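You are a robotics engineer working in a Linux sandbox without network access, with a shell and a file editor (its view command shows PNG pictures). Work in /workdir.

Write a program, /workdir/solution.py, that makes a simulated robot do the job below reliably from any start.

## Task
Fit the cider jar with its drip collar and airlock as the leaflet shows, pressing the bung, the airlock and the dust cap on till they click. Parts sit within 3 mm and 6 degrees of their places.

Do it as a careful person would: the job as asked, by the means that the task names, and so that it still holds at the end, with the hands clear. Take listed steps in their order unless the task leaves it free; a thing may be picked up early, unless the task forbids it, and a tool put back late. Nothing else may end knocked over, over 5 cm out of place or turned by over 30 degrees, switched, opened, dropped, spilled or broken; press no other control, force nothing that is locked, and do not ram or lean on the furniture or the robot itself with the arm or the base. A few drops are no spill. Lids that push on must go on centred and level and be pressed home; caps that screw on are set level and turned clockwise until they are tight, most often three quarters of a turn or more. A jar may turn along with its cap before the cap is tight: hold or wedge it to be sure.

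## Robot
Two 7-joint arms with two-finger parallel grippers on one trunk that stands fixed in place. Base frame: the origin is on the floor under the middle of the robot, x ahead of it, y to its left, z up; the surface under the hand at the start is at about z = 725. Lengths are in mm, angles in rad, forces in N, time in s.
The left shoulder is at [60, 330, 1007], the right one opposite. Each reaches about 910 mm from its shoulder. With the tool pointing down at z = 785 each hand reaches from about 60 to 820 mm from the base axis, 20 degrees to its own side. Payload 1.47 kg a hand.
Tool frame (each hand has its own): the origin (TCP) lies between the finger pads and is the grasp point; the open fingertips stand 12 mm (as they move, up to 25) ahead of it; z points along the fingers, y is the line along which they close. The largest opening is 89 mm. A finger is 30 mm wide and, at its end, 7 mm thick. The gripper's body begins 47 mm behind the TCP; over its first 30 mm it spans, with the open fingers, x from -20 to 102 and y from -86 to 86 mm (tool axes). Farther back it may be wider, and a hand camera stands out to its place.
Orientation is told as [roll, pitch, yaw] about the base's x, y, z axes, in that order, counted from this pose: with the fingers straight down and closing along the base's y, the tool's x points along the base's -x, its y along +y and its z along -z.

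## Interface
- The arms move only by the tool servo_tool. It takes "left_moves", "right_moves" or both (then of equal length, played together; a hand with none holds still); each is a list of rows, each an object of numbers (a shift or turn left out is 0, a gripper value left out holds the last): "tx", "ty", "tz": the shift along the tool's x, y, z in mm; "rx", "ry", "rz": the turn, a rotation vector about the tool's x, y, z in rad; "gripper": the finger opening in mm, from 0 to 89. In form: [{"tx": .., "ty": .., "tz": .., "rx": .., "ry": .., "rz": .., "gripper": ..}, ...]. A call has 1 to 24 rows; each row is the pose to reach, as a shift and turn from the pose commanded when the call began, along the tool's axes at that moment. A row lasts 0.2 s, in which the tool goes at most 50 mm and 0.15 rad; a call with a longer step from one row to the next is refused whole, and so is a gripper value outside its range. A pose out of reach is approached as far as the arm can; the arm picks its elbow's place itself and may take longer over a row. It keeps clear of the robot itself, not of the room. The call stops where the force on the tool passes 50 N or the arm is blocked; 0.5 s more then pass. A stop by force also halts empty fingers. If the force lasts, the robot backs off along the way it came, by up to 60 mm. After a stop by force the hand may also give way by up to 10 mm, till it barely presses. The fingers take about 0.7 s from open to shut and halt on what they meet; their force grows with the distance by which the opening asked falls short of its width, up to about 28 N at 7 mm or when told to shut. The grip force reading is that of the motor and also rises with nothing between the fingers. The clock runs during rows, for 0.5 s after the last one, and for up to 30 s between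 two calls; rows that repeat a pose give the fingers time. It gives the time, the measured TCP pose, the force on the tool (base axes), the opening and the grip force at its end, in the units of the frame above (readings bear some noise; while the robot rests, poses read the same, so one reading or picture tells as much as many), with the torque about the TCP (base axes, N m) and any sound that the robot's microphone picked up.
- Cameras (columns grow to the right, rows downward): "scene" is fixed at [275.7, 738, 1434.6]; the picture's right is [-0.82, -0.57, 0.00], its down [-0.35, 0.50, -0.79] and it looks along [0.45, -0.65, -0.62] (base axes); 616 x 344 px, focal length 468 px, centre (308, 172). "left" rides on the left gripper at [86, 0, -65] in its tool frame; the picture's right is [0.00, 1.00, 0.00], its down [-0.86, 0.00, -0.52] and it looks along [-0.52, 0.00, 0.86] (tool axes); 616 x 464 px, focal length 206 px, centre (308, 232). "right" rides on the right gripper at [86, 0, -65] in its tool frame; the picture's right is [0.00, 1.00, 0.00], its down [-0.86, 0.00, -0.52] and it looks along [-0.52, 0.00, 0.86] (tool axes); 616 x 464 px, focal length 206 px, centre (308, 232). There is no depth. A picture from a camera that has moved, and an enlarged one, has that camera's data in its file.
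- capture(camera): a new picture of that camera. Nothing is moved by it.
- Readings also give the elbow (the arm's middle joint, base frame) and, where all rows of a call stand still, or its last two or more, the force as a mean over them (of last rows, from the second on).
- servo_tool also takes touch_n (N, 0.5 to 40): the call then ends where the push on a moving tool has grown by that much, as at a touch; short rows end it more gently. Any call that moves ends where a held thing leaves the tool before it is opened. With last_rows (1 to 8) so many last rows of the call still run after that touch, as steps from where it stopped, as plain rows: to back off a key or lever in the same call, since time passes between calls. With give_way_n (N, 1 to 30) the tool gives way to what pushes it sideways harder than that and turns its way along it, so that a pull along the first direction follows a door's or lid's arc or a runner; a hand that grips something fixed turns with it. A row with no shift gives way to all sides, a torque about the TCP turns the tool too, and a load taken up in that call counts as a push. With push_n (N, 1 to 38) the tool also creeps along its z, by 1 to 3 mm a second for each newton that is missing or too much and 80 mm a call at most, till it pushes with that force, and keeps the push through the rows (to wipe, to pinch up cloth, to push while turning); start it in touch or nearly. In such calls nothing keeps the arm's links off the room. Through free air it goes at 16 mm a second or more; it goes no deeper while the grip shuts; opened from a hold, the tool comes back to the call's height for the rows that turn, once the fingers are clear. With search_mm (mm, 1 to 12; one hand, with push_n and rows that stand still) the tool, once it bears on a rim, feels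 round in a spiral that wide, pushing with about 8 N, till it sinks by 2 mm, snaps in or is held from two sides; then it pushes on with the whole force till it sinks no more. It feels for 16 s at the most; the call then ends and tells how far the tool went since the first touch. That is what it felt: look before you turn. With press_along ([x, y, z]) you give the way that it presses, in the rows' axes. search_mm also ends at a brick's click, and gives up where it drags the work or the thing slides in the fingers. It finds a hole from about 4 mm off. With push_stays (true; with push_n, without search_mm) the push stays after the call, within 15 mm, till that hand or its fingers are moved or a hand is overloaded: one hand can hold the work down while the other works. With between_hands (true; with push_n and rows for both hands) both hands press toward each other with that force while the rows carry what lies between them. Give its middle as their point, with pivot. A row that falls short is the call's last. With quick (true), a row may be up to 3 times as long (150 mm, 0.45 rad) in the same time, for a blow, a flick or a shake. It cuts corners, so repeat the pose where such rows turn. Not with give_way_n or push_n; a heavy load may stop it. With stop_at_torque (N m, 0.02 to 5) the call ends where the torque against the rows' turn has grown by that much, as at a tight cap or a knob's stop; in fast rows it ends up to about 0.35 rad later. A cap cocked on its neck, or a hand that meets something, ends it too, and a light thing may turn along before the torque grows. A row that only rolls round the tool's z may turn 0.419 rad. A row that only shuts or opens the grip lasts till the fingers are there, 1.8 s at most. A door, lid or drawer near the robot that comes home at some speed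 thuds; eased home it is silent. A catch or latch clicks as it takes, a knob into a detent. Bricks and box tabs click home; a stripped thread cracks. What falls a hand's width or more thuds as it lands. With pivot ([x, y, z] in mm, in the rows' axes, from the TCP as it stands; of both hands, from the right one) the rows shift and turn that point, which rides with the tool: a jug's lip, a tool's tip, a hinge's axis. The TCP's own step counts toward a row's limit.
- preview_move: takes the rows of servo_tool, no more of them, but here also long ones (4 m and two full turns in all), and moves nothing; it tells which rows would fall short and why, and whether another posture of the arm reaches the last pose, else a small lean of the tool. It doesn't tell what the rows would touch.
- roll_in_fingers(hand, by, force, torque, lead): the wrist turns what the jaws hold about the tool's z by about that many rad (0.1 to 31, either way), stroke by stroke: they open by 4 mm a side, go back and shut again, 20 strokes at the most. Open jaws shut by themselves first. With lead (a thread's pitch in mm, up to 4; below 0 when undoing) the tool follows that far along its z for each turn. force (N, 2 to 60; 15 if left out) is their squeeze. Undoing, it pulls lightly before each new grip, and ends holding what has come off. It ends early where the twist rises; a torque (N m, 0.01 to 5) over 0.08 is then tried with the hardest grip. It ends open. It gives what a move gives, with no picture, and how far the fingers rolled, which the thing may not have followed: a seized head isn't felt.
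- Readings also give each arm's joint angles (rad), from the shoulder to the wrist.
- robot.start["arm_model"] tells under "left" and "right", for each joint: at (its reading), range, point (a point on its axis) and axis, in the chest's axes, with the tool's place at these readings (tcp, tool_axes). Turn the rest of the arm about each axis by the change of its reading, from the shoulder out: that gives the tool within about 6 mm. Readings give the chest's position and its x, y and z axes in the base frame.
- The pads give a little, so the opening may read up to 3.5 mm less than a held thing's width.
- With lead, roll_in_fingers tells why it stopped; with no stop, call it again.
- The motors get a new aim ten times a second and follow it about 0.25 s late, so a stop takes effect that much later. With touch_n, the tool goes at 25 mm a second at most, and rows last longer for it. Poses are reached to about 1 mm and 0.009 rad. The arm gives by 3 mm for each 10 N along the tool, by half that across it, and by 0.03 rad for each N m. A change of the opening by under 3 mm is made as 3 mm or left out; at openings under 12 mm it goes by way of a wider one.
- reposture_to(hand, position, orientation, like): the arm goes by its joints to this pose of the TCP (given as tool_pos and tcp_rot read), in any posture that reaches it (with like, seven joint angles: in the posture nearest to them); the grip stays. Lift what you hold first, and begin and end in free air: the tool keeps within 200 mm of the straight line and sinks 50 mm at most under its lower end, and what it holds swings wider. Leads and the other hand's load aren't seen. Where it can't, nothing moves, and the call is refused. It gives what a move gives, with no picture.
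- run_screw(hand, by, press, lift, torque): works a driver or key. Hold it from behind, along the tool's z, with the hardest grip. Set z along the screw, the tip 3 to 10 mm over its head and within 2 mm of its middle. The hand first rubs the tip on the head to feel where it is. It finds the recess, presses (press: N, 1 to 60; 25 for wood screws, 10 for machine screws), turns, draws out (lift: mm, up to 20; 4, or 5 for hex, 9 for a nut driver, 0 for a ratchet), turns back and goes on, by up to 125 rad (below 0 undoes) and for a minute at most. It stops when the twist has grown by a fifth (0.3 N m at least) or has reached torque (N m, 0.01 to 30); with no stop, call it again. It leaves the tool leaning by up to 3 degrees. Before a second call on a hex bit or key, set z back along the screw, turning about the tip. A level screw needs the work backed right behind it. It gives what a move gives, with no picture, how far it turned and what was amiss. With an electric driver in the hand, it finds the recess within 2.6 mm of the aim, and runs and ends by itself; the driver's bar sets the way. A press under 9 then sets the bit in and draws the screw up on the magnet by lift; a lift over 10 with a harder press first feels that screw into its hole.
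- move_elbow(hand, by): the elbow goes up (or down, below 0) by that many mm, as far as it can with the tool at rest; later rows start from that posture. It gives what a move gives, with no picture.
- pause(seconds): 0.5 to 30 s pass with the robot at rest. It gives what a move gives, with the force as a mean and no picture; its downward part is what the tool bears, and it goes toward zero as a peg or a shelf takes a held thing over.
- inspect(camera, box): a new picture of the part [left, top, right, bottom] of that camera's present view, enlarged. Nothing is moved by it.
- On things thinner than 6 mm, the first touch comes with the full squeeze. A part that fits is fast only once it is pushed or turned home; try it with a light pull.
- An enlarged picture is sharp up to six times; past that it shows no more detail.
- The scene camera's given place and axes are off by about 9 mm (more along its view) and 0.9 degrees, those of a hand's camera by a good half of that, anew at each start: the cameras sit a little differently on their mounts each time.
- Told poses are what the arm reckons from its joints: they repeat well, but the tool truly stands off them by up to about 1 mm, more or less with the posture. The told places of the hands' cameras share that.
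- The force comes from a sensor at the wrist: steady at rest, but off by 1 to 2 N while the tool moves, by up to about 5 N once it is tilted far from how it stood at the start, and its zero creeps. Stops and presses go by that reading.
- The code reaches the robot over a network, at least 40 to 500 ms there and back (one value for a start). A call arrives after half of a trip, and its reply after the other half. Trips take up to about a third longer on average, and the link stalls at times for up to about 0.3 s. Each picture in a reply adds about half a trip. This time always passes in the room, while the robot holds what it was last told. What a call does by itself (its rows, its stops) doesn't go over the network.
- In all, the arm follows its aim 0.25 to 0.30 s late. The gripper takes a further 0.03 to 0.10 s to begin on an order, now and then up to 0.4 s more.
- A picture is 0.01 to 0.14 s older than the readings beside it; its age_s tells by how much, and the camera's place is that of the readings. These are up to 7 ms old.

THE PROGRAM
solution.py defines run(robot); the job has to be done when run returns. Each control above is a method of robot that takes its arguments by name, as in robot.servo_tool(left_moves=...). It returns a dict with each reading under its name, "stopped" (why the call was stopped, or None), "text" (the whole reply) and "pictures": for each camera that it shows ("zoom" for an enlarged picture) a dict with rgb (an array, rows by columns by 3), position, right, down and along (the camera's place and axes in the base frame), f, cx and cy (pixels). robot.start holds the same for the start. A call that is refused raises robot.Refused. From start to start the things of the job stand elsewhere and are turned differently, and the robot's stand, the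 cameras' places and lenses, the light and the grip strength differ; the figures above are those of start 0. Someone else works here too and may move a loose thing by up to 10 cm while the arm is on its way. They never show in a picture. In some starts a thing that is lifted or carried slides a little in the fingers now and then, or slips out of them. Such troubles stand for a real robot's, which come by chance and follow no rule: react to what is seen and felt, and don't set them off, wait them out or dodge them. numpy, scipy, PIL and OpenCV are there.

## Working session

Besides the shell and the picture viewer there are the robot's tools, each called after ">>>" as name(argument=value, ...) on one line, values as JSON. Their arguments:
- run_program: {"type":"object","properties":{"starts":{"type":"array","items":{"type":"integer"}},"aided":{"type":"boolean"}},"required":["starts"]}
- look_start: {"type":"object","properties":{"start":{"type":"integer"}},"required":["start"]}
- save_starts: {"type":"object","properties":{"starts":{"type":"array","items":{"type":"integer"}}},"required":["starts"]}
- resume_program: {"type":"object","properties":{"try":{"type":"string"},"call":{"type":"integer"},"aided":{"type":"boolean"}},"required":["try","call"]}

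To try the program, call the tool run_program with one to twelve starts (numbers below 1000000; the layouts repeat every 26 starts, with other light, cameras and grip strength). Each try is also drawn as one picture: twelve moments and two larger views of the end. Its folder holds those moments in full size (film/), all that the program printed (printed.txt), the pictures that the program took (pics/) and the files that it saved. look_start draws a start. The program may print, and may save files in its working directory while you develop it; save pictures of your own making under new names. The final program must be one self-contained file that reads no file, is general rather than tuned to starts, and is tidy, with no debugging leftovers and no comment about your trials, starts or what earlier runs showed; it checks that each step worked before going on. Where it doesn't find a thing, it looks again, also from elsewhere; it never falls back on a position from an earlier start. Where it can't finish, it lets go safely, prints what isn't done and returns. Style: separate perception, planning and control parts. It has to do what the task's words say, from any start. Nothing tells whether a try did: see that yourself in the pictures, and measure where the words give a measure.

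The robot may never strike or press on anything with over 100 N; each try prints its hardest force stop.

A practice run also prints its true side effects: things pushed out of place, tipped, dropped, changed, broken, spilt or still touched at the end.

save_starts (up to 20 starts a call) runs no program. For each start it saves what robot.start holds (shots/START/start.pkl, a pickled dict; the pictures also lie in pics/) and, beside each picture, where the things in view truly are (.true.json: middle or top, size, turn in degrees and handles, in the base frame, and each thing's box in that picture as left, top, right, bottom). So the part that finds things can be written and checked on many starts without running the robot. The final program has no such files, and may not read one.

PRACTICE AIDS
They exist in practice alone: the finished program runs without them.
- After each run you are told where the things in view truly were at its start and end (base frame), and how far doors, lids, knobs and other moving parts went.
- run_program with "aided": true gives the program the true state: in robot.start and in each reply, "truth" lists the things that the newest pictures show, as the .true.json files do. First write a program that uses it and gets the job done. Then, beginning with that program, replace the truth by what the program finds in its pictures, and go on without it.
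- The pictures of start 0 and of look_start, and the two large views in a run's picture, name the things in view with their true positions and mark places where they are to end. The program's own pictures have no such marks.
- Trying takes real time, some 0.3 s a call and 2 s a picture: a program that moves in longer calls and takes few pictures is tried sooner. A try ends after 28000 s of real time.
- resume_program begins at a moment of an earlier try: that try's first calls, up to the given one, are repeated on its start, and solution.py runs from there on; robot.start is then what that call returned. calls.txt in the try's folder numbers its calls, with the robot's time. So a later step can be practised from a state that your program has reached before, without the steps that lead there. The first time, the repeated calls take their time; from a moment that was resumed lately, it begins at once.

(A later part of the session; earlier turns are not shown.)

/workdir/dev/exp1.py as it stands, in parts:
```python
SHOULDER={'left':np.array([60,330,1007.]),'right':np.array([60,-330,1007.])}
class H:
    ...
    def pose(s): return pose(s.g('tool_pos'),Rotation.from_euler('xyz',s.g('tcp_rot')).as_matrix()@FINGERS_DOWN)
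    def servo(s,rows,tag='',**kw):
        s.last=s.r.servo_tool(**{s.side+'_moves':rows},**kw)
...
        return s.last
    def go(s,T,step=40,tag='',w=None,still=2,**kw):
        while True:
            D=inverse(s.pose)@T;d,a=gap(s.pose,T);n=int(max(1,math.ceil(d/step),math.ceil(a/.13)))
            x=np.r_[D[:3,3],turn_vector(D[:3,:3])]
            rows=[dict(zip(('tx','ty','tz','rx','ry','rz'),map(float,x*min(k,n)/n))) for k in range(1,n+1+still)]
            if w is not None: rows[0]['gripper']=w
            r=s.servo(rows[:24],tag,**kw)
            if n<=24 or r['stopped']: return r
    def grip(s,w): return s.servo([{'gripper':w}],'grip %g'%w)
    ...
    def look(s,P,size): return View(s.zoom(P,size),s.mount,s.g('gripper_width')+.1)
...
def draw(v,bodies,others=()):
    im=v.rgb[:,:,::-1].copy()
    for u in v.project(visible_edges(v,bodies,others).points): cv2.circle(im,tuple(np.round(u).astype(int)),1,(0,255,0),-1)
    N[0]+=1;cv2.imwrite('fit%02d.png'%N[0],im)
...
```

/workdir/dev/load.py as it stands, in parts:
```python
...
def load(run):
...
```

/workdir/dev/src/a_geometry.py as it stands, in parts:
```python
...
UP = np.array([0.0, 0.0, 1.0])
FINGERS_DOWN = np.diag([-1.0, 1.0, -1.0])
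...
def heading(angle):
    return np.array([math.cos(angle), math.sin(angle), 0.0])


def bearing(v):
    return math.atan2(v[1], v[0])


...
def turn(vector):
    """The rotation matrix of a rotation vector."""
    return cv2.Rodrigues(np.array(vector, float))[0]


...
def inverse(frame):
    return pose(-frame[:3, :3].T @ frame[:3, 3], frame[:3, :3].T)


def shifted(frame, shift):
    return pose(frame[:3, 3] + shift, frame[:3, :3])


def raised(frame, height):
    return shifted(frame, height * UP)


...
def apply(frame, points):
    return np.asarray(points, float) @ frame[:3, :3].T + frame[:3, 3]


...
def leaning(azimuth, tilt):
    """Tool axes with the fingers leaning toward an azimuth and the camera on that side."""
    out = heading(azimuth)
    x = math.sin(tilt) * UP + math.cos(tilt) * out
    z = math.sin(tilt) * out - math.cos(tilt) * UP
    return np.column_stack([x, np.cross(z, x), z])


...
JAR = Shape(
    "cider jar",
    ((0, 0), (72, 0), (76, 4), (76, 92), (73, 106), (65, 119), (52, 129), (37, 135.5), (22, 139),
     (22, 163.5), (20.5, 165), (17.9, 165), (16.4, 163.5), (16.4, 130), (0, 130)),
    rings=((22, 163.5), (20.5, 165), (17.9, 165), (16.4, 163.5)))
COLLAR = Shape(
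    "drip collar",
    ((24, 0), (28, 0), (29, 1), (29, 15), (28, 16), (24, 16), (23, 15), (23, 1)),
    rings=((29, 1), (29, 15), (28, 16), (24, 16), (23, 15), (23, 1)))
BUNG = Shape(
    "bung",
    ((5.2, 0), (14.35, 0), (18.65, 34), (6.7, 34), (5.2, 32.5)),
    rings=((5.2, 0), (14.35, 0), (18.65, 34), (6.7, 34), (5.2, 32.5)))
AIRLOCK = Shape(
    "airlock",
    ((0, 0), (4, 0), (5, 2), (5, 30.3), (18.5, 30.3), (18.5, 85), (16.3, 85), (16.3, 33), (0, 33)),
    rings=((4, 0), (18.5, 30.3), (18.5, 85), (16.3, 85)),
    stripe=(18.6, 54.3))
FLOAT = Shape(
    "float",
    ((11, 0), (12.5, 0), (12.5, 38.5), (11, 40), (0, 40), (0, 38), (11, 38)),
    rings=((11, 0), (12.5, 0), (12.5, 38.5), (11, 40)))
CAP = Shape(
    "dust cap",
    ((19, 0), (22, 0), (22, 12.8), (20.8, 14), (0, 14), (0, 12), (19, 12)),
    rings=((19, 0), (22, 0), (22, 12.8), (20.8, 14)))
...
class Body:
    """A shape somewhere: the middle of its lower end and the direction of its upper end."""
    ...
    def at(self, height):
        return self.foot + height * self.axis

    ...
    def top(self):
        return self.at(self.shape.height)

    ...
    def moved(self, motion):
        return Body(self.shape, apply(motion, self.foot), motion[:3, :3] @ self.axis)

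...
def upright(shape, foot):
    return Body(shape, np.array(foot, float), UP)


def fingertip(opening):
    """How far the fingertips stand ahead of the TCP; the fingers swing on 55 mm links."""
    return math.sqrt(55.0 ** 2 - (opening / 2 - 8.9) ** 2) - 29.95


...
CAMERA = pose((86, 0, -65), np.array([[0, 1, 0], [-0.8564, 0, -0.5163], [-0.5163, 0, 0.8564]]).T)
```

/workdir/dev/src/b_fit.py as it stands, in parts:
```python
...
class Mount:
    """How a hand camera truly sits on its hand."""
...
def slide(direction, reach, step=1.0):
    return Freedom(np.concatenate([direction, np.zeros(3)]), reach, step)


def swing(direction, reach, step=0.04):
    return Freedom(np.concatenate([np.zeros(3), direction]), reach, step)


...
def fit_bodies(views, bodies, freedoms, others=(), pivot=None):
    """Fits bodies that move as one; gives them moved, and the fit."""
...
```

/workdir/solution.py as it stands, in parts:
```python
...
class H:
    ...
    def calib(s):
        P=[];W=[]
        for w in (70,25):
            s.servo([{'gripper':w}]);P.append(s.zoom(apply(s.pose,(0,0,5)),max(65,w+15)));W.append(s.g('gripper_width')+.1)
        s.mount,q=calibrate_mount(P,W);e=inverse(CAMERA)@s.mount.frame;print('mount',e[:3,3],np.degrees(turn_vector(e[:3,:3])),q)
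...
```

```bash
cd /workdir; cat dev/exp1.py; cat dev/rec.py; cat dev/load.py; cat dev/mf.py; cat dev/t2.py
```

```text
SHOULDER={'left':np.array([60,330,1007.]),'right':np.array([60,-330,1007.])}
class H:
    def __init__(s,robot,side): s.r=robot;s.side=side;s.last=robot.start;s.mount=Mount(CAMERA)
    def g(s,k): return s.last[s.side+'_'+k]
    @property
    def pose(s): return pose(s.g('tool_pos'),Rotation.from_euler('xyz',s.g('tcp_rot')).as_matrix()@FINGERS_DOWN)
    def servo(s,rows,tag='',**kw):
        s.last=s.r.servo_tool(**{s.side+'_moves':rows},**kw)
        extra={k:v for k,v in s.last.items() if not k.startswith(('left_','right_','chest')) and 'allow' not in k and k not in('text','truth','pictures','time_s') and v}
        if tag or extra: print(s.side[0],tag,s.g('tool_pos'),'F',s.g('contact_force'),'w',s.g('gripper_width'),s.g('grip_force'),str(extra)[:110] if extra else '')
        return s.last
    def go(s,T,step=40,tag='',w=None,still=2,**kw):
        while True:
            D=inverse(s.pose)@T;d,a=gap(s.pose,T);n=int(max(1,math.ceil(d/step),math.ceil(a/.13)))
            x=np.r_[D[:3,3],turn_vector(D[:3,:3])]
            rows=[dict(zip(('tx','ty','tz','rx','ry','rz'),map(float,x*min(k,n)/n))) for k in range(1,n+1+still)]
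            if w is not None: rows[0]['gripper']=w
            r=s.servo(rows[:24],tag,**kw)
            if n<=24 or r['stopped']: return r
    def grip(s,w): return s.servo([{'gripper':w}],'grip %g'%w)
    def zoom(s,P,size):
        v=View(dict(position=(s.pose@CAMERA)[:3,3],**dict(zip(('right','down','along'),(s.pose@CAMERA)[:3,:3].T)),f=206.3,cx=308,cy=232,rgb=np.zeros((464,616,3))),s.mount)
        u=v.project(P);h=min(max(size/2*v.scale(P),30),231);u=np.clip(u,(h*1.33,h),(616-h*1.33,464-h))
        return s.r.inspect(camera=s.side,box=[int(u[0]-h*1.32),int(u[1]-h),int(u[0]+h*1.32),int(u[1]+h)])['pictures']['zoom']
    def look(s,P,size): return View(s.zoom(P,size),s.mount,s.g('gripper_width')+.1)
    def calib(s):
        P=[];W=[]
        for w in (70,25):
            s.servo([{'gripper':w}]);P.append(s.zoom(apply(s.pose,(0,0,5)),max(65,w+15)));W.append(s.g('gripper_width')+.1)
        s.mount,q=calibrate_mount(P,W);e=inverse(CAMERA)@s.mount.frame;print('mount',e[:3,3],np.degrees(turn_vector(e[:3,:3])),q)
N=[0]
def draw(v,bodies,others=()):
    im=v.rgb[:,:,::-1].copy()
    for u in v.project(visible_edges(v,bodies,others).points): cv2.circle(im,tuple(np.round(u).astype(int)),1,(0,255,0),-1)
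    N[0]+=1;cv2.imwrite('fit%02d.png'%N[0],im)
X,Y=np.eye(3)[:2]
def run(robot):
    T={t['name']:t for t in robot.start['truth']}
    L,R=H(robot,'left'),H(robot,'right')
    for h in (L,R):
        r=robot.reposture_to(hand=h.side,position=[430,SHOULDER[h.side][1]*1.1,1050],orientation=Rotation.from_matrix(leaning(0,.3)@FINGERS_DOWN).as_euler('xyz').tolist(),like=[0,-.5,0,2.3,0,1,0]);h.last=r
        print(r['time_s'],h.g('joint angles'),h.g('tool_pos'));h.servo([{}]*2);h.calib()
    def rest(h): h.last=robot.reposture_to(hand=h.side,position=[430,SHOULDER[h.side][1]*1.1,1050],orientation=Rotation.from_matrix(leaning(0,.3)@FINGERS_DOWN).as_euler('xyz').tolist(),like=[0,-.5,0,2.3,0,1,0])
    jar=upright(JAR,(*T['cider jar']['centre'][:2],725));stack=[jar]
    def truth(n):
        r=robot.capture(camera='scene');print('   truth',[(t['name'],t['centre'],t['tilt']) for t in r['truth'] if t['name'] in (n,'cider jar')])
    for shape,h,tilt,tipz,entry,depth in [(COLLAR,L,0.0,2,165,30),(BUNG,L,0.0,22,165,30),(AIRLOCK,R,0,0,0,35),(FLOAT,R,0.45,28,0,0),(CAP,R,0.45,2,0,20)]:
        print('=====',shape.name)
        t=T[shape.name];b=upright(shape,(*t['centre'][:2],725));w=2*shape.radius;az=bearing(b.foot-SHOULDER[h.side])
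        if shape is AIRLOCK:
            a=-heading(np.radians(t['yaw']));b=Body(shape,b.foot+18.5*UP-42.5*a,a);A=leaning(bearing(a)+np.pi/2*0,0)
            A=leaning(bearing(a),0)
            gp=lambda b: pose(b.at(60)+UP*(fingertip(w)-10),leaning(bearing(b.axis),0))
        else:
            A=leaning(az,tilt);s,c=math.sin(tilt),math.cos(tilt)
            gp=lambda b: pose(b.at(tipz)-A@[-15*min(1,tilt*3),0,fingertip(w)]+UP*(15*s*(1-min(1,tilt*3))),A)
        G=gp(b);top=G.copy();top[2,3]=960
        if shape is AIRLOCK:
            h.go(pose(top[:3,3],leaning(az-1.5,0)))
        h.go(top,w=w+16);h.go(raised(G,70));print(h.g('joint angles'))
        v=h.look(b.centre,max(w,shape.height)+35)
        (b,),f=fit_bodies([v],[b],[slide(X,6),slide(Y,6),slide(UP,3)]+([swing(UP,.1)] if shape is AIRLOCK else []));draw(v,[b]);print('fit',b.centre,f.support)
        G=h.pose@inverse(v.tool)@gp(b);h.go(G,step=20,tag='down');held=b.moved(inverse(gp(b)))
        h.grip(w-8);h.go(raised(G,60),step=20,tag='lift')
        def inhand(held):
            P=h.pose;v=h.look(apply(P,held.centre),max(w,shape.height)+35);P=v.tool
            b=held.moved(P);sy=min(1,(v.opening+.5)/w) if shape is BUNG else 1
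            def eo(view,M):
                e=visible_edges(view,[b.moved(M)]);c=apply(M,b.centre);S=P[:3,:3]@np.diag([1,sy,1])@P[:3,:3].T
                return Edges((e.points-c)@S+c,e.tangents@S,e.dark)
            f=EdgeFitter([v],eo,b.centre,[slide(P[:3,0],4),slide(P[:3,2],4),slide(P[:3,1],.9),swing(P[:3,1],.12),swing(np.cross(P[:3,1],P[:3,:3]@held.axis),.03)]).best();b=b.moved(f.motion);draw(v,[b]);n=b.moved(inverse(P))
            print('inhand',n.foot-held.foot,np.degrees(np.cross(held.axis,n.axis)),round(f.support,2),f.count);return n
        held=inhand(held);h.go(top)
        az=bearing(jar.foot-SHOULDER[h.side]);A=leaning(az,np.pi/2 if shape is AIRLOCK else tilt)
        def pp(foot):
            a=A@held.axis;B=turn(np.cross(a,UP))@A;return pose(foot-B@held.foot,B)
        tgt=stack[-1] if shape is not CAP else stack[-2]
        if shape is BUNG: tgt=jar
        up=h.pose;up[2,3]=max(960,pp(tgt.top+25*UP)[2,3]);h.go(up)
        if shape is AIRLOCK: h.go(pose(pp(tgt.top+45*UP-90*heading(az))[:3,3],leaning(az-1.5,0.3)))
        h.go(pp(tgt.top+(15 if shape is AIRLOCK else 20)*UP-(-14 if shape is AIRLOCK else 60)*heading(az)),tag='view');print(h.g('joint angles'))
        v=h.look(tgt.top,75);(tgt,),f=fit_bodies([v],[tgt],[slide(X,6),slide(Y,6),slide(UP,4)],[x for x in stack if x is not tgt]+[held.moved(v.tool)]);draw(v,[tgt],[held.moved(v.tool)]);print('target',tgt.top,f.support,f.count)
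        off=h.pose[:3,3]-v.tool[:3,3]
        held=inhand(held)
        G=shifted(pp(tgt.top+5*UP),off);h.go(raised(G,10),step=20);h.go(G,step=5);print('err',h.pose[:3,3]-G[:3,3]);h.go(G,tag='above');print('err',h.pose[:3,3]-G[:3,3])
        z0=G[2,3]-5;draw(h.look(tgt.top,110),[tgt])
        if shape is FLOAT:
            h.go(raised(G,-5-25),step=3,touch_n=3,tag='touch');print('depth',z0-h.pose[2,3])
        else:
            h.go(raised(G,-5-depth),step=3,touch_n=3,tag='touch');print('depth',z0-h.pose[2,3])
            if shape is not COLLAR:
              for k in range(14):
                r=h.servo([dict(zip(('tx','ty','tz'),map(float,-2*h.pose[2,:3])))]*3,'press');print('depth',round(z0-h.pose[2,3],1))
                if h.g('contact_force')[2]>32 or 'click' in r['text']: break
              h.go(raised(h.pose,h.g('contact_force')[2]/5),tag='ease')
        nb=upright(shape,(*tgt.top[:2],tgt.top[2]-(z0-h.pose[2,3])))
        h.grip(w+14);h.go(raised(h.pose,50),step=20);truth(shape.name)
        v=h.look(nb.top,100);draw(v,[nb],stack);stack.append(nb)
        h.go(raised(h.pose,30));rest(h)


# ---------------------------------------------------------------- dev recorder
import pickle as _pickle
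np.set_printoptions(precision=2, suppress=True, linewidth=170)
_LOG = []
class _Rec:
    def __init__(self, robot):
        self._r = robot; self.Refused = robot.Refused; self.start = robot.start
        _LOG.append(('start', {}, robot.start))
    def __getattr__(self, name):
        f = getattr(self._r, name)
        def call(**kw):
            r = f(**kw); _LOG.append((name, kw, r)); return r
        return call
_run = run
def run(robot):
    try: _run(_Rec(robot))
    finally:
        for _, _, r in _LOG:
            r['pictures'] = {k: {**p, 'rgb': None} for k, p in r.get('pictures', {}).items()}
        _pickle.dump(_LOG, open('calls.pkl', 'wb'))
import pickle,glob,cv2,json,numpy as np
def load(run):
    d=glob.glob(f'/workdir/runs/{run}_*')[0];L=pickle.load(open(d+'/calls.pkl','rb'))
    fs=[f for f in sorted(glob.glob(d+'/pics/*.png')) if not f.split('/')[-1].startswith('000')];k=0;pics=[];state=dict(L[0][2])
    for i,(n,kw,r) in enumerate(L):
        if 'left_tool_pos' in r: state=r
        if i==0: continue
        for c,p in r['pictures'].items():
            p['file']=fs[k];k+=1;p['cam']=kw.get('camera');p['state']=state;p['call']=i;p['truth']=r.get('truth');pics.append(p)
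    assert k==len(fs),(k,len(fs))
    return L,pics
def rgb(p):
    if p['rgb'] is None: p['rgb']=cv2.imread(p['file'])[:,:,::-1].copy()
    return p
import sys,cv2,glob
sys.path.insert(0,'dev');from mont import mont
d=glob.glob(f'runs/{sys.argv[1]}_*')[0];ims=[]
for i in eval(sys.argv[2]):
    f=glob.glob(f'{d}/fit{i:02d}*.png')[0] if isinstance(i,int) else glob.glob(f'{d}/pics/{i}*.png')[0]
    im=cv2.imread(f);cv2.putText(im,f.split('/')[-1][:-4],(5,22),0,0.7,(0,255,255),2);ims.append(im)
mont(ims,int(sys.argv[3]),'dev/a.png',float(sys.argv[4]))
import pickle,numpy as np
from scipy.spatial.transform import Rotation as Ro
np.set_printoptions(precision=2,suppress=True,linewidth=170)
def frames(h,q):
    s=1 if h=='right' else -1
    p=np.array([60,-330.*s,1007]);R=np.eye(3);F=[]
    for i,(t,ax) in enumerate(zip([(0,0,0),(0,0,0),(0,0,0),(52.5,0,293),(-77.5,0,342.5),(0,0,0),(-76,0,97)],'zyzyzyz')):
        p=p+R@np.array(t,float);R=R@Ro.from_euler(ax,q[i]*(s if ax=='z' else 1)).as_matrix();F.append((p,R,R[:,2]*s if ax=='z' else R[:,1]))
    F.append((p+R@[0,0,150],R@np.diag([-1,-1,1])));return F
def track(h,q,p1,R1,n=30):
    q=np.array(q);p0,R0=frames(h,q)[7];w=Ro.from_matrix(R0.T@R1).as_rotvec()
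    for k in list(range(1,n+1))+[n,n]:
        F=frames(h,q);p,R=F[7]
        e=np.r_[(p0+(p1-p0)*k/n-p)/1000,Ro.from_matrix(R0@Ro.from_rotvec(w*k/n).as_matrix()@R.T).as_rotvec()]
        J=np.array([np.r_[np.cross(a,p-o)/1000,a] for o,_,a in F[:7]]).T
        q=q+J.T@np.linalg.solve(J@J.T+1e-5*np.eye(6),e)
    return q
for f in ('004','005'):
  L=pickle.load(open(f'runs/{f}_start22/data.pkl','rb'))['log'];last={}
  for h,p,R,q in L:
    if h in last:
        qp=track(h,last[h],p,R);print(h[0],np.array(q),'diff',qp-q,'el',round(np.linalg.norm(frames(h,qp)[3][0]-frames(h,q)[3][0])))
    last[h]=q
```

```bash
cd /workdir; ls runs/007_start22; python3 dev/mf.py 007 "[6,7,8,9,10,11,12,13]" 4 0.7; tail -30 runs/007_start22/printed.txt | cut -c1-300
```

```text
calls.pkl
calls.txt
film
film.png
fit01.png
fit02.png
fit03.png
fit04.png
fit05.png
fit06.png
fit07.png
fit08.png
fit09.png
fit10.png
fit11.png
fit12.png
fit13.png
fit14.png
fit15.png
fit16.png
fit17.png
fit18.png
fit19.png
fit20.png
fit21.png
fit22.png
fit23.png
fit24.png
fit25.png
fit26.png
fit27.png
fit28.png
fit29.png
fit30.png
pics
printed.txt
solution.py
depth 21.9
r press [520.8, 84.1, 953.1] F [-0.1, -0.1, 0.4] w 43.6 26.5 
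depth 24.6
r press [520.8, 83.8, 951.1] F [-0.3, 0.0, 0.3] w 43.6 27.4 
depth 26.6
r press [521.0, 84.0, 949.2] F [-0.1, -0.1, 0.2] w 43.6 27.6 
depth 28.5
r press [521.2, 84.3, 948.0] F [0.5, 0.8, 1.9] w 43.6 27.6 
depth 29.7
r press [520.9, 84.3, 947.6] F [1.5, 1.3, 3.2] w 43.6 27.0 
depth 30.1
r press [521.4, 85.6, 946.5] F [1.2, 1.4, 4.0] w 43.6 27.4 
depth 31.2
r press [521.3, 85.9, 945.3] F [1.0, 2.3, 4.9] w 43.6 27.8 
depth 32.4
r press [520.8, 86.1, 944.0] F [1.6, 2.4, 5.6] w 43.6 26.8 
depth 33.7
r press [520.6, 86.4, 943.6] F [0.0, 2.4, 7.1] w 43.6 27.6 
depth 34.1
r press [520.3, 87.0, 943.0] F [-1.0, 1.4, 9.7] w 43.6 27.4 
depth 34.7
r press [520.2, 87.1, 942.9] F [-2.2, 1.0, 12.3] w 43.6 27.3 
depth 34.8
r press [520.1, 87.1, 942.8] F [-3.2, 0.1, 14.8] w 43.6 27.6 
depth 34.9
r press [520.3, 87.2, 942.7] F [-3.8, -0.7, 17.2] w 43.6 27.6 
depth 35.0
r ease [520.4, 87.1, 942.8] F [-2.2, 1.0, 12.5] w 43.6 27.8 
r grip 58 [520.1, 87.1, 943.0] F [0.0, -0.1, 0.4] w 58.0 0.1 
   truth [('cider jar', [523.0, 83.0, 807.0], 0), ('dust cap', [518.0, 86.0, 920.0], 5)]
```

View /workdir/dev/a.png

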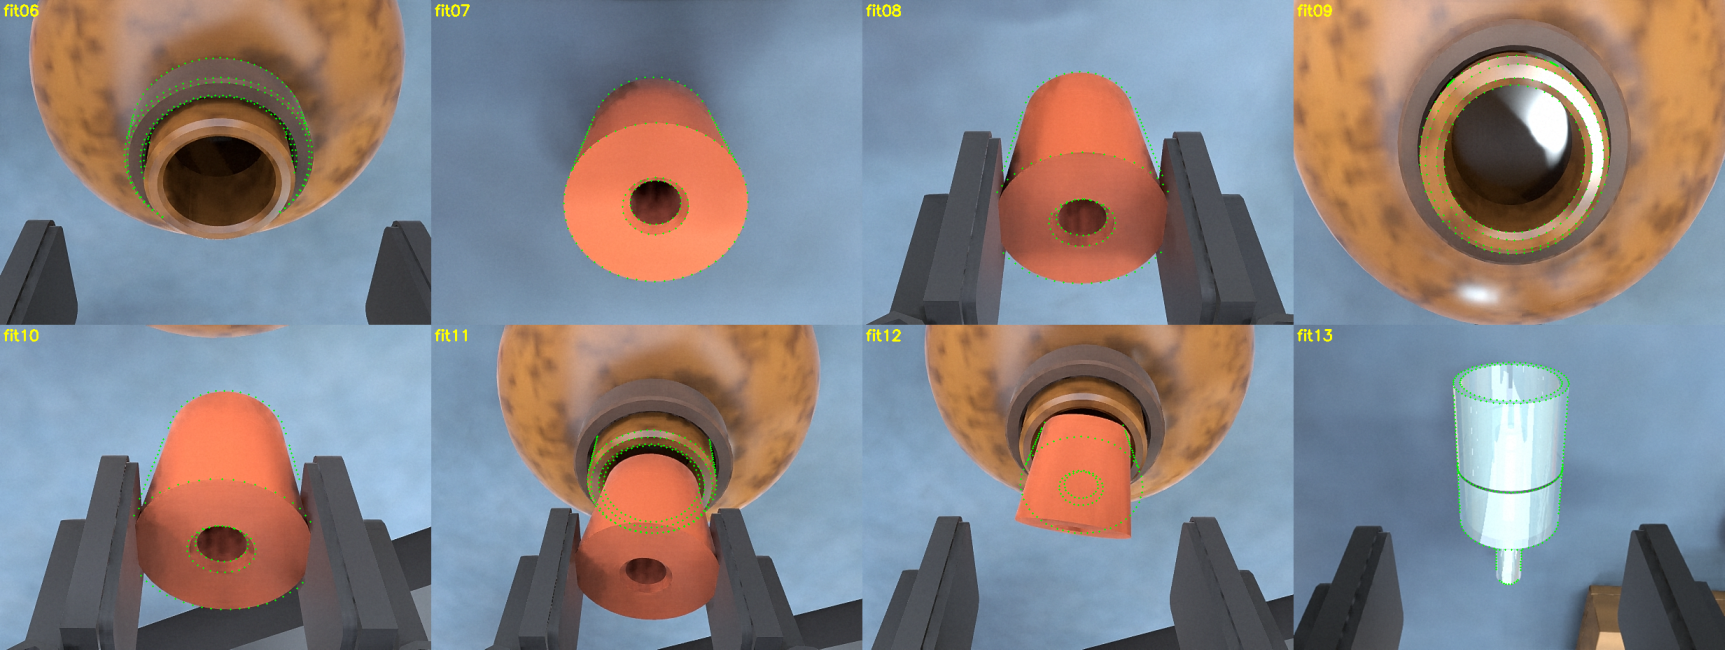

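```bash
cd /workdir; cat runs/007_start22/calls.txt | cut -c1-140 | head -120
```

```text
1 3.8 s reposture_to
2 4.9 s servo_tool
3 6.0 s servo_tool
4 6.2 s inspect
5 7.7 s servo_tool
6 7.8 s inspect
7 12.3 s reposture_to
8 13.4 s servo_tool
9 14.6 s servo_tool
10 14.7 s inspect
11 16.4 s servo_tool
12 16.5 s inspect
13 19.6 s servo_tool
14 21.6 s servo_tool
15 21.8 s inspect
16 24.0 s servo_tool
17 25.9 s servo_tool
18 27.7 s servo_tool
19 27.8 s inspect
20 30.1 s servo_tool
21 31.4 s servo_tool
22 34.1 s servo_tool
23 34.3 s inspect
24 34.8 s inspect
25 37.0 s servo_tool
26 38.5 s servo_tool
27 39.8 s servo_tool
28 40.0 s inspect
29 43.5 s servo_tool
30 44.6 s servo_tool
31 46.4 s servo_tool
32 46.5 s capture
33 46.8 s inspect
34 48.2 s servo_tool
35 50.1 s reposture_to
36 52.4 s servo_tool
37 54.1 s servo_tool
38 54.3 s inspect
39 56.5 s servo_tool
40 58.6 s servo_tool
41 60.9 s servo_tool
42 61.0 s inspect
43 63.2 s servo_tool
44 64.6 s servo_tool
45 66.7 s servo_tool
46 66.9 s inspect
47 67.3 s inspect
48 69.5 s servo_tool
49 71.0 s servo_tool
50 72.4 s servo_tool
51 72.6 s inspect
52 74.3 s servo_tool
53 75.7 s servo_tool
54 77.0 s servo_tool
55 78.3 s servo_tool
56 79.7 s servo_tool
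57 81.0 s servo_tool
58 82.3 s servo_tool
59 84.2 s servo_tool
60 85.6 s servo_tool
61 86.9 s servo_tool
62 88.2 s servo_tool
63 89.6 s servo_tool
64 90.9 s servo_tool
65 92.2 s servo_tool
66 93.6 s servo_tool
67 94.9 s servo_tool
68 96.9 s servo_tool
69 98.6 s servo_tool
70 98.8 s capture
71 99.1 s inspect
72 100.5 s servo_tool
73 102.5 s reposture_to
74 105.7 s servo_tool
75 109.9 s servo_tool
76 111.9 s servo_tool
77 112.0 s inspect
78 114.3 s servo_tool
79 116.2 s servo_tool
80 118.2 s servo_tool
81 118.3 s inspect
82 120.5 s servo_tool
83 121.8 s servo_tool
84 123.5 s servo_tool
85 129.7 s servo_tool
86 129.9 s inspect
87 130.4 s inspect
88 132.2 s servo_tool
89 133.9 s servo_tool
90 135.3 s servo_tool
91 135.4 s inspect
92 139.5 s servo_tool
93 140.8 s servo_tool
94 142.2 s servo_tool
95 143.5 s servo_tool
96 144.8 s servo_tool
97 146.2 s servo_tool
98 147.5 s servo_tool
99 148.8 s servo_tool
100 150.2 s servo_tool
101 151.5 s servo_tool
102 152.8 s servo_tool
103 154.2 s servo_tool
104 155.5 s servo_tool
105 156.8 s servo_tool
106 158.2 s servo_tool
107 159.5 s servo_tool
108 161.7 s servo_tool
109 163.4 s servo_tool
110 163.6 s capture
111 163.8 s inspect
112 165.3 s servo_tool
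113 169.4 s reposture_to
114 173.2 s servo_tool
115 174.9 s servo_tool
116 175.1 s inspect
117 177.2 s servo_tool
118 179.1 s servo_tool
119 181.1 s servo_tool
120 181.2 s inspect
```

```bash
cd /workdir; python3 - <<'E'
s=open('dev/exp1.py').read()
open('dev/hcls.py','w').write(s[:s.index('def run(robot):')])
E
cat > dev/exp2.py <<'E'
def mk(t,r): return Mount(CAMERA@pose(t,turn(np.radians(r))))
def truth(robot,*n):
    r=robot.capture(camera='scene');print('   truth',[(t['name'],t['centre'],t['tilt']) for t in r['truth'] if t['name'] in n+('cider jar',)])
def run(robot):
    L=H(robot,'left');L.servo([{}]);L.mount=mk([-3.71,-.84,-.24],[.1,.01,-.15]);h=L
    jar=upright(JAR,(522.1,82.96,725.5));az=bearing(jar.foot-SHOULDER['left']);A=leaning(az,0)
    w=37.3
    held=Body(BUNG,np.array([0,0,fingertip(w)+22.]),np.array([0,0,-1.]))
    def pp(foot):
        a=A@held.axis;B=turn(np.cross(a,UP))@A;return pose(foot-B@held.foot,B)
    off=0
    for hh in (12,6,6,3):
        G=shifted(pp(jar.top+hh*UP),off);h.go(raised(G,8),step=20);h.go(G,step=5);h.go(G,tag='above')
        v=h.look(jar.top+15*UP,80);P=v.tool;off=h.pose[:3,3]-P[:3,3];b=held.moved(P)
        (b,),f=fit_bodies([v],[b],[slide(P[:3,0],4),slide(P[:3,2],4),slide(P[:3,1],.9),swing(P[:3,1],.12),swing(P[:3,0],.03)]);draw(v,[b,jar]);n=b.moved(inverse(P))
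        print('inhand',n.foot,n.axis,f.support,'foot',b.foot);held=n
        (j,),f=fit_bodies([v],[jar],[slide(X,3),slide(Y,3),slide(UP,.3)],[b]);print('jar',j.top,f.support,f.count)
    z0=h.pose[2,3]-3
    h.go(raised(h.pose,-35),step=3,touch_n=2,tag='touch');print('depth',z0-h.pose[2,3]);draw(h.look(jar.top+15*UP,80),[jar])
    for F in (8,14,20,26,32,38):
        r=h.servo([{}]*5,'push',push_n=F);print('depth',z0-h.pose[2,3],r['text'][:300] if F==8 else '')
        if r.get('heard'): break
    draw(h.look(jar.top+15*UP,80),[jar])
    h.grip(52);h.go(raised(h.pose,40),step=20);truth(robot,'bung');draw(h.look(jar.top+15*UP,80),[jar])
E
cat dev/src/a_geometry.py dev/src/b_fit.py dev/hcls.py dev/exp2.py dev/rec.py > solution.py
```

```text
(no output)
```

>>> resume_program(try="007_start22", call=45, aided=true)

```text
start 22: the program ran to its end; ended at 101 s after 28 calls; force stops 0; side effects: none; picture: runs/008_start22/film.png
truly, at the start (base frame, mm): cider jar middle [522.0, 83.0, 807.0], turned -107.0 degrees; drip collar middle [634.0, 339.0, 733.0], turned -73.0 degrees; float middle [744.0, 15.0, 745.0], turned 145.0 degrees; bung middle [603.0, 248.0, 742.0], turned -81.0 degrees; airlock middle [588.0, -172.0, 743.0], turned 4.0 degrees; dust cap middle [607.0, -55.0, 732.0], turned -107.0 degrees; airlock holder middle [690.0, -90.0, 739.0], turned -90.0 degrees
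truly, at the end (base frame, mm): cider jar middle [522.0, 83.0, 807.0], turned -107.0 degrees; drip collar middle [522.0, 83.0, 871.0], turned -97.0 degrees; float middle [744.0, 15.0, 745.0], turned 145.0 degrees; bung middle [522.0, 83.0, 892.0], turned -101.0 degrees; airlock middle [588.0, -172.0, 743.0], turned 4.0 degrees; dust cap middle [607.0, -55.0, 732.0], turned -107.0 degrees; airlock holder middle [690.0, -90.0, 739.0], turned -90.0 degrees
l above [522.9, 82.9, 948.9] F [0.0, 0.4, -0.1] w 36.8 21.4 
inhand [ 6.84  2.55 44.38] [-0.15 -0.08 -0.99] 0.7045224669324671 foot [527.4   77.94 904.36]
jar [522.1   82.96 890.39] 0.9151038790012501 173
l above [522.0, 81.7, 941.5] F [0.0, -0.1, 0.0] w 36.8 21.5 
inhand [ 7.45  2.74 43.96] [-0.16 -0.08 -0.98] 0.757470377062674 foot [522.64  81.94 896.89]
jar [522.23  82.94 890.4 ] 0.8750759598906023 185
l above [521.6, 81.5, 941.1] F [-0.2, 0.0, 0.0] w 36.8 21.8 
inhand [ 7.49  2.71 43.92] [-0.16 -0.08 -0.98] 0.755126794445242 foot [522.4   82.58 896.66]
jar [521.92  82.94 890.5 ] 0.8740223784402985 188
l above [521.0, 82.2, 938.3] F [-0.1, -0.1, -0.1] w 36.8 21.4 
inhand [ 7.49  2.68 43.94] [-0.16 -0.08 -0.98] 0.7781641070131569 foot [522.09  83.19 893.92]
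jar [522.18  82.97 890.49] 0.8550393952806541 187
l touch [521.6, 81.7, 921.3] F [-0.2, -0.1, 0.3] w 36.8 21.5 {'stopped': "stopped in row 8 (left hand): the force on the tool changed by as much as was asked; the commande
depth 14.0
l push [521.8, 81.7, 921.1] F [-1.9, 0.4, 8.2] w 36.8 21.4 
depth 14.199999999999932 time_s: 91.8
left_tool_pos: [521.8, 81.7, 921.1]
left_tcp_rot: [-0.085, -0.155, 2.658]
left_contact_force: [-1.9, 0.4, 8.2]
left_mean force: [-1.61, 0.45, 6.83]
left_wrist_torque: [0.04, 0.09, 0.0]
left_gripper_width: 36.8
left_grip_force: 21.4
left_joint angles: [0.342, 0.351, 0.215, 1.703, -0.155,
l push [521.8, 81.6, 921.0] F [-2.2, 0.9, 14.1] w 36.8 21.8 
depth 14.299999999999955 
l push [521.9, 81.6, 920.9] F [-3.1, 0.7, 19.9] w 36.8 21.7 
depth 14.399999999999977 
l push [521.6, 81.8, 918.8] F [-5.5, 1.8, 25.7] w 36.8 27.4 {'heard': 'snap'}
depth 16.5 
l grip 52 [521.5, 82.1, 918.7] F [-0.2, 0.1, 0.2] w 52.4 0.1 
   truth [('cider jar', [522.0, 83.0, 807.0], 0), ('bung', [522.0, 83.0, 892.0], 0)]
```

```bash
cd /workdir; python3 dev/mf.py 008 "[1,2,4,5,6,7]" 3 0.9
```

```text
(no output)
```

View /workdir/dev/a.png

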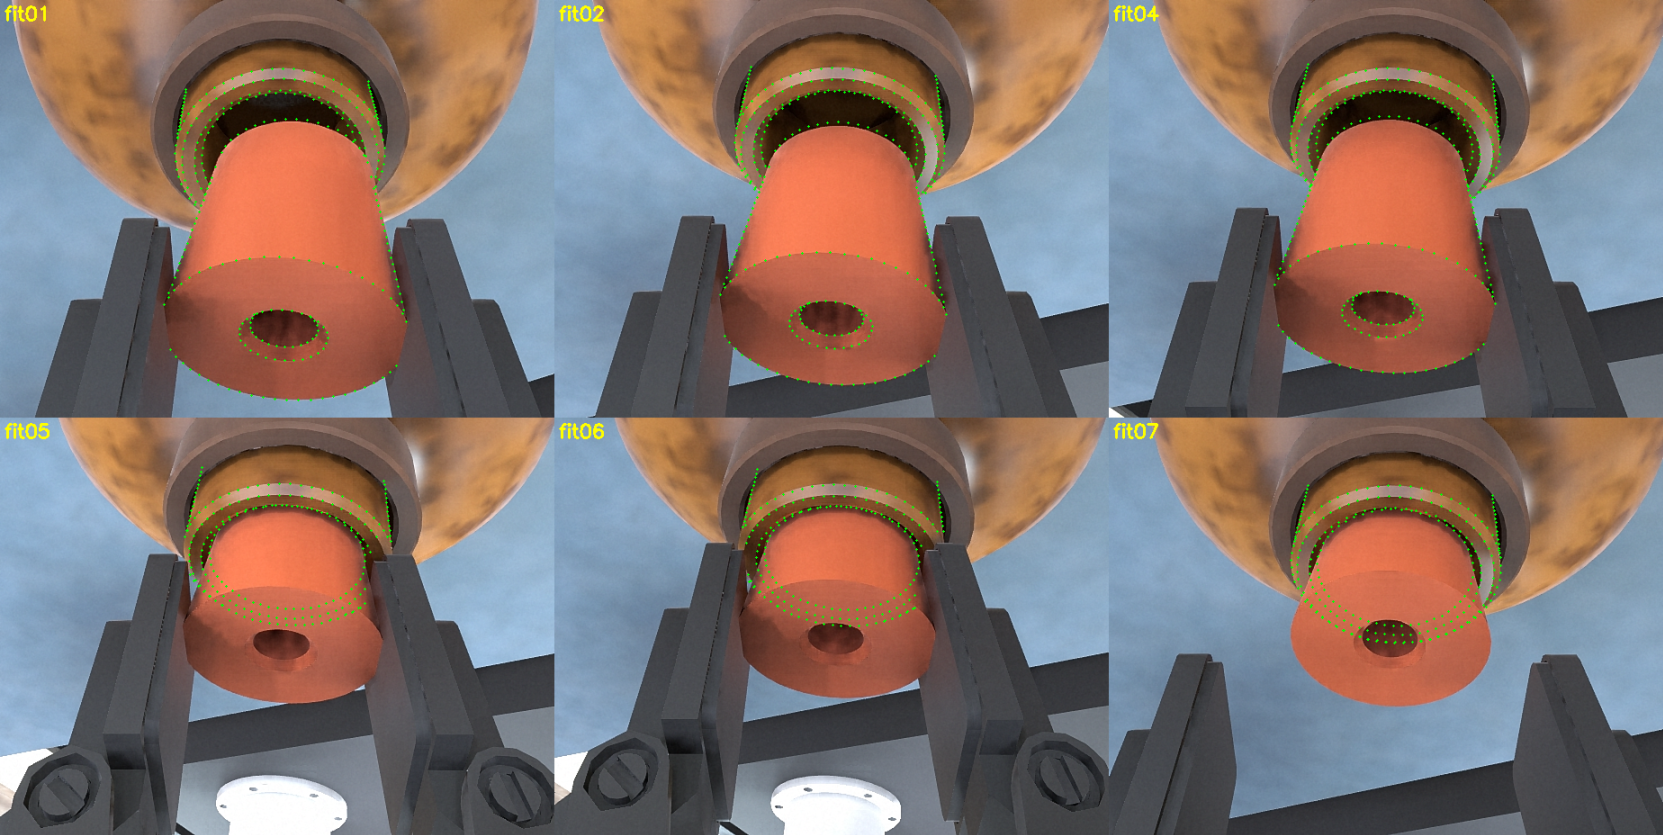

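```bash
cd /workdir; tail -2 runs/008_start22/calls.txt; cat > dev/exp3.py <<'E'
def mk(t,r): return Mount(CAMERA@pose(t,turn(np.radians(r))))
def truth(robot,*n):
    r=robot.capture(camera='scene');print('   truth',[(t['name'],t['centre'],t['tilt']) for t in r['truth'] if t['name'] in n+('cider jar',)]);return {t['name']:t for t in r['truth']}
def run(robot):
    L,R=H(robot,'left'),H(robot,'right');L.servo([{}]);R.servo([{}]);L.mount=mk([-3.71,-.84,-.24],[.1,.01,-.15]);R.mount=mk([-2.07,5.1,4.53],[-.06,.08,.35])
    def rest(h): h.last=robot.reposture_to(hand=h.side,position=[430,SHOULDER[h.side][1]*1.1,1050],orientation=Rotation.from_matrix(leaning(0,.3)@FINGERS_DOWN).as_euler('xyz').tolist(),like=[0,-.5,0,2.3,0,1,0])
    rest(L)
    jar=upright(JAR,(522.1,82.96,725.5));stack=[jar,upright(COLLAR,jar.at(138)),upright(BUNG,jar.at(150))]
    h=R;T=truth(robot)
    for shape,tilt,tipz,depth in [(AIRLOCK,0,0,35),(FLOAT,0.45,28,0),(CAP,0.45,2,20)]:
        print('=====',shape.name)
        t=T[shape.name];b=upright(shape,(*t['centre'][:2],725));w=2*shape.radius;az=bearing(b.foot-SHOULDER[h.side])
        if shape is AIRLOCK:
            a=-heading(np.radians(t['yaw']));b=Body(shape,b.foot+18.5*UP-42.5*a,a)
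            gp=lambda b: pose(b.at(60)+UP*(fingertip(w)-14),leaning(bearing(b.axis),0))
        else:
            A=leaning(az,tilt);s,c=math.sin(tilt),math.cos(tilt)
            gp=lambda b: pose(b.at(tipz)-A@[-15*min(1,tilt*3),0,fingertip(w)]+UP*(15*s*(1-min(1,tilt*3))),A)
        G=gp(b);top=G.copy();top[2,3]=960
        if shape is AIRLOCK:
            h.go(pose(top[:3,3],leaning(az-1.5,0)))
        h.go(top,w=w+16);h.go(raised(G,70));print(h.g('joint angles'))
        v=h.look(b.centre,max(w,shape.height)+35)
        (b,),f=fit_bodies([v],[b],[slide(X,6),slide(Y,6),slide(UP,3)]+([swing(UP,.1)] if shape is AIRLOCK else []));draw(v,[b]);print('fit',b.centre,f.support)
        G=h.pose@inverse(v.tool)@gp(b);h.go(G,step=20,tag='down');held=b.moved(inverse(gp(b)))
        h.grip(w-9);h.go(raised(G,60),step=20,tag='lift')
        def inhand(held,v):
            P=v.tool;b=held.moved(P)
            (b,),f=fit_bodies([v],[b],[slide(P[:3,0],5),slide(P[:3,2],5),slide(P[:3,1],.9),swing(P[:3,1],.16),swing(np.cross(P[:3,1],P[:3,:3]@held.axis),.03)]);n=b.moved(inverse(P))
            print('inhand',n.foot-held.foot,np.degrees(np.cross(held.axis,n.axis)),round(f.support,2),f.count);return n
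        v=h.look(apply(h.pose,held.centre),max(w,shape.height)+35);held=inhand(held,v);draw(v,[held.moved(v.tool)]);h.go(top)
        az=bearing(jar.foot-SHOULDER[h.side]);A=leaning(az,np.pi/2 if shape is AIRLOCK else tilt)
        def pp(foot):
            a=A@held.axis;B=turn(np.cross(a,UP))@A;return pose(foot-B@held.foot,B)
        tgt=stack[-1] if shape is not CAP else stack[-2]
        up=h.pose;up[2,3]=max(960,pp(tgt.top+25*UP)[2,3]);h.go(up)
        if shape is AIRLOCK: h.go(pose(pp(tgt.top+45*UP-90*heading(az))[:3,3],leaning(az-1.5,0.3)))
        if h.g('gripper_width')<w-5: return
        off=0
        for hh,back in ((20,0 if shape is AIRLOCK else 50),(10,0),(4,0)):
            G=shifted(pp(tgt.top+hh*UP-back*heading(az)),off);h.go(raised(G,5));h.go(G,step=5);h.go(G,tag='above')
            v=h.look(tgt.top+(35 if shape is AIRLOCK else 5)*UP,130 if shape is AIRLOCK else 90);P=v.tool;off=h.pose[:3,3]-P[:3,3]
            held=inhand(held,v if not back else h.look(apply(h.pose,held.centre),max(w,shape.height)+35))
            grp=[tgt]+(stack[:2] if shape is AIRLOCK else [])
            g,f=fit_bodies([v],grp,[slide(X,4),slide(Y,4),slide(UP,2.)],[held.moved(P)]);print('target',g[0].top,f.support,f.count,'foot',held.moved(P).foot)
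            draw(v,g+[held.moved(P)])
            if hh==20 or f.support>.7: tgt=g[0]
        G=shifted(pp(tgt.top+4*UP),off);h.go(G,step=5);h.go(G);z0=G[2,3]-4
        h.go(raised(G,-4-(25 if shape is FLOAT else depth)),step=3,touch_n=3,tag='touch');print('depth',z0-h.pose[2,3])
        if shape is not FLOAT:
            for F in (8,12,16,20,24,28,32,38):
                r=h.servo([{}]*4,'push',push_n=F,press_along=(-h.pose[2,:3]).tolist());print('depth',round(z0-h.pose[2,3],1),h.g('wrist_torque'))
                if r.get('heard'): break
        nb=upright(shape,(*tgt.top[:2],tgt.top[2]-(z0-h.pose[2,3])))
        h.grip(w+14);h.go(raised(h.pose,50),step=20);truth(robot,shape.name)
        v=h.look(nb.top,100);draw(v,[nb],stack);stack.append(nb)
        h.go(raised(h.pose,30));rest(h)
E
cat dev/src/a_geometry.py dev/src/b_fit.py dev/hcls.py dev/exp3.py dev/rec.py > solution.py
```

```text
72 100.5 s capture
73 100.8 s inspect
```

>>> resume_program(try="008_start22", call=72, aided=true)

```text
start 22: the program ran to its end; ended at 126 s after 15 calls; force stops 0; side effects: none; picture: runs/009_start22/film.png
truly, at the start (base frame, mm): cider jar middle [522.0, 83.0, 807.0], turned -107.0 degrees; drip collar middle [634.0, 339.0, 733.0], turned -73.0 degrees; float middle [744.0, 15.0, 745.0], turned 145.0 degrees; bung middle [603.0, 248.0, 742.0], turned -81.0 degrees; airlock middle [588.0, -172.0, 743.0], turned 4.0 degrees; dust cap middle [607.0, -55.0, 732.0], turned -107.0 degrees; airlock holder middle [690.0, -90.0, 739.0], turned -90.0 degrees
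truly, at the end (base frame, mm): cider jar middle [522.0, 83.0, 807.0], turned -107.0 degrees; drip collar middle [522.0, 83.0, 871.0], turned -97.0 degrees; float middle [764.0, 46.0, 745.0], turned 141.0 degrees; bung middle [522.0, 83.0, 892.0], turned -101.0 degrees; airlock middle [779.0, -2.0, 745.0], turned -21.0 degrees; dust cap middle [607.0, -55.0, 732.0], turned -107.0 degrees; airlock holder middle [690.0, -90.0, 739.0], turned -90.0 degrees
   truth [('cider jar', [522.0, 83.0, 807.0], 0)]
===== airlock
[1.152, 0.637, -0.97, 1.925, 0.66, 0.935, 2.932]
fit [ 589.32 -172.85  742.89] 0.7802005305231707
r down [570.8, -173.4, 754.2] F [0.2, -0.1, 0.3] w 53.2 0.2 
r grip 28 [570.7, -173.4, 754.4] F [0.0, -0.2, 0.2] w 36.8 27.6 
r lift [571.5, -173.4, 813.8] F [0.1, 0.1, -0.1] w 36.8 27.2 
inhand [-0.57  0.21 -0.09] [-0.    0.12 -0.15] 0.74 221
r  [534.0, -117.6, 1000.2] F [-0.2, 0.1, 0.3] w 27.6 0.1 {'stopped': 'stopped in row 6 (right hand): the held thing left the tool; the commanded pose is now the measur
```

```bash
cd /workdir; cat > dev/tab2.py <<'E'
import json,glob,numpy as np
for s in range(26):
    T={}
    for f in glob.glob(f'shots/{s}/pics/*.true.json'):
        d=json.load(open(f))
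        for t in (d if isinstance(d,list) else d.get('things',d.get('truth'))): T[t['name']]=t
    def r(n):
        if n not in T: return '%-16s'%'-'
        c=T[n]['centre'];d=min(np.hypot(c[0]-60,c[1]-y) for y in(330,-330));return '%3d,%4d(%3d)'%(c[0],c[1],d)+(' %4d'%T[n]['yaw'] if n=='airlock' else '')
    print('%2d'%s,' | '.join(r(n) for n in('cider jar','drip collar','bung','airlock','float','dust cap','airlock holder')))
E
python3 dev/tab2.py; ls shots/0/pics; python3 -c "
import json;d=json.load(open('shots/0/pics/000_scene.true.json'));print(json.dumps(d)[:1500])"
```

```text
 0 676,  97(658) | 602, 302(542) | 474, 170(443) | 808, -71(791)  -52 | 673, -53(672) | 521, -38(545) | -               
 1 644, 212(595) | 713, 380(654) | 620, 380(562) | 845, 178(799)    3 | 543,  84(542) | 645,-163(608) | -               
 2 694, 135(663) | 828, 378(769) | 720, 359(660) | 500, 198(459)  114 | 656, 280(598) | 824, 186(777) | -               
 3 614, 154(581) | 778, 346(718) | 672, 321(612) | 782, 265(724)    4 | 840, 198(791) | 562,-135(538) | 790,  10(797)
 4 574, 118(556) | 656, 299(596) | 716,  48(714) | 833,  52(821)  -47 | 547, -35(569) | 494,-207(451) | -               
 5 657, 174(617) | 729, 496(689) | 707, 357(647) | 798, -51(788)  -64 | 507,  54(525) | 599,  26(618) | 690,  10(706)
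 6 502, 208(458) | 695, 376(636) | 644, 242(590) | 587,-245(533)   88 | 614, -56(618) | 781, -90(759) | 740,-190(694)
 7 569, -33(589) | 559, 252(505) | 845, 188(797) | 651, 157(615)  -73 | 617,-190(574) | 835, -21(834) | -               
 8 599, 141(571) | 764, 547(736) | 754, 338(694) | 663, -41(668) -175 | 669, 349(609) | 771,-133(737) | -               
 9 545,  86(542) | 635, 367(576) | 731,  44(729) | 547, -71(551)   19 | 640,-100(623) | 619,-253(564) | 740, -90(721)
10 628, 194(584) | 620, 481(580) | 678, 357(618) | 813, 190(765) -110 | 599,  20(621) | 499, -14(540) | -               
11 485, 127(470) | 652, 340(592) | 656,  85(644) | 831, -36(825) -138 | 632, -87(621) | 623,-202(577) | -               
12 534, 156(504) | 611, 311(551) | 649, 535(623) | 793, 159(752) -109 | 770, 258(713) | 622,-148(590) | 740,  10(751)
13 529, 353(469) | 705, 282(646) | 620, 167(583) | 679, 130(650)  -90 | 761,  30(762) | 524,-317(464) | 690, -90(674)
14 476, 131(461) | 481, 299(422) | 504, 443(458) | 553,-151(524) -110 | 676,  48(677) | 515, -43(537) | -               
15 729, 155(691) | 572, 176(534) | 832, -73(813) | 585,-115(567)   83 | 544, 106(533) | 606,-242(553) | -               
16 720, 137(687) | 613, 407(558) | 860, -50(847) | 649,-139(619) -140 | 640, -14(660) | 604,-244(550) | -               
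17 528,  -9(567) | 712, 320(652) | 633, 268(576) | 713,  57(707)  -68 | 838,  41(829) | 630,-219(580) | -               
18 608,  20(629) | 538, 212(492) | 609, 280(551) | 495,-191(456) -179 | 793,  -8(800) | 623,-367(564) | -               
19 601, 282(543) | 675,  50(675) | 508,  96(505) | 514,-196(473)  143 | 715,-386(657) | 619,-140(590) | -               
20 723, 385(665) | 477, 387(420) | 599, 176(560) | 449,-104(449)  -26 | 589,-118(569) | 592,-237(540) | 690, -90(674)
21 514, -17(551) | 682, 333(622) | 543, 245(490) | 470,-344(410)   32 | 737, -56(730) | 581,-170(545) | -               
22 522,  83(523) | 634, 339(574) | 603, 248(549) | 588,-172(551)    4 | 744,  15(753) | 607, -55(612) | 690, -90(674)
23 579, 165(544) | 694, 542(668) | 495, 362(436) | 615,   8(641)   35 | 588,-137(562) | 790, -92(767) | 690, -40(693)
24 540, 208(495) | 679, 424(626) | 704, 148(669) | 627,  19(646)  -51 | 642,-173(602) | 811,  -4(818) | 740, -90(721)
25 472,  65(489) | 593, 356(533) | 625, 142(595) | 656,  68(651) -118 | 795, 105(768) | 452,-231(404) | -               
000_left.json
000_left.png
000_left.true.json
000_right.json
000_right.png
000_right.true.json
000_scene.json
000_scene.png
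000_scene.true.json
{"time_s": 0.0, "things": [{"name": "cider jar", "centre": [676.0, 97.0, 807.0], "size": [152.0, 152.0, 165.0], "yaw": -148.0, "tilt": 0, "foot_top_z": [725.0, 890.0], "box": [287, 147, 359, 236]}, {"name": "drip collar", "centre": [602.0, 302.0, 733.0], "size": [58.0, 58.0, 16.0], "yaw": 111.0, "tilt": 0, "foot_top_z": [725.0, 741.0], "box": [280, 273, 311, 303]}, {"name": "float", "centre": [673.0, -53.0, 745.0], "size": [25.0, 25.0, 40.0], "yaw": -167.0, "tilt": 0, "foot_top_z": [725.0, 765.0], "box": [353, 163, 363, 181]}, {"name": "bung", "centre": [474.0, 170.0, 742.0], "size": [37.0, 37.0, 34.0], "yaw": 153.0, "tilt": 0, "foot_top_z": [725.0, 759.0], "box": [382, 255, 402, 280]}, {"name": "airlock", "centre": [808.0, -71.0, 743.0], "size": [37.0, 37.0, 85.0], "yaw": -52.0, "tilt": 90, "foot_top_z": [725.0, 762.0], "box": [307, 140, 321, 155]}, {"name": "dust cap", "centre": [521.0, -38.0, 732.0], "size": [44.0, 44.0, 14.0], "yaw": 164.0, "tilt": 0, "foot_top_z": [725.0, 739.0], "box": [402, 195, 423, 212]}]}
```

```bash
cd /workdir; python3 - <<'E'
s=open('dev/exp3.py').read()
s=s.replace("L.servo([{}]);R.servo([{}]);L.mount=mk([-3.71,-.84,-.24],[.1,.01,-.15]);R.mount=mk([-2.07,5.1,4.53],[-.06,.08,.35])","T={t['name']:t for t in robot.start['truth']}")
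s=s.replace("""    rest(L)
    jar=upright(JAR,(522.1,82.96,725.5));stack=[jar,upright(COLLAR,jar.at(138)),upright(BUNG,jar.at(150))]
    h=R;T=truth(robot)
    for shape,tilt,tipz,depth in [(AIRLOCK,0,0,35),(FLOAT,0.45,28,0),(CAP,0.45,2,20)]:""","""    for h in (L,R): rest(h);h.servo([{}]*2);h.calib()
    jar=upright(JAR,(*T['cider jar']['centre'][:2],725));stack=[jar]
    for shape,h,tilt,tipz,depth in [(COLLAR,L,0,2,30),(BUNG,L,0,20,25),(AIRLOCK,R,0,0,35),(FLOAT,R,0.45,28,0),(CAP,R,0.45,2,20)]:""")
s=s.replace("""        if shape is AIRLOCK:
            h.go(pose(top[:3,3],leaning(az-1.5,0)))
""","").replace("leaning(az-1.5,0.3)","leaning(az,0.3)")
s=s.replace("        up=h.pose;","        if shape is BUNG: tgt=stack[0]\n        up=h.pose;").replace("if shape is not FLOAT:","if shape not in(FLOAT,COLLAR):")
s=s.replace("            if hh==20 or f.support>.7: tgt=g[0]","            if hh==20 or f.support>.7: tgt=g[0]\n            if shape is COLLAR: stack[0]=tgt")
open('dev/exp4.py','w').write(s)
E
cat dev/src/a_geometry.py dev/src/b_fit.py dev/hcls.py dev/exp4.py dev/rec.py > solution.py
```

```text
(no output)
```

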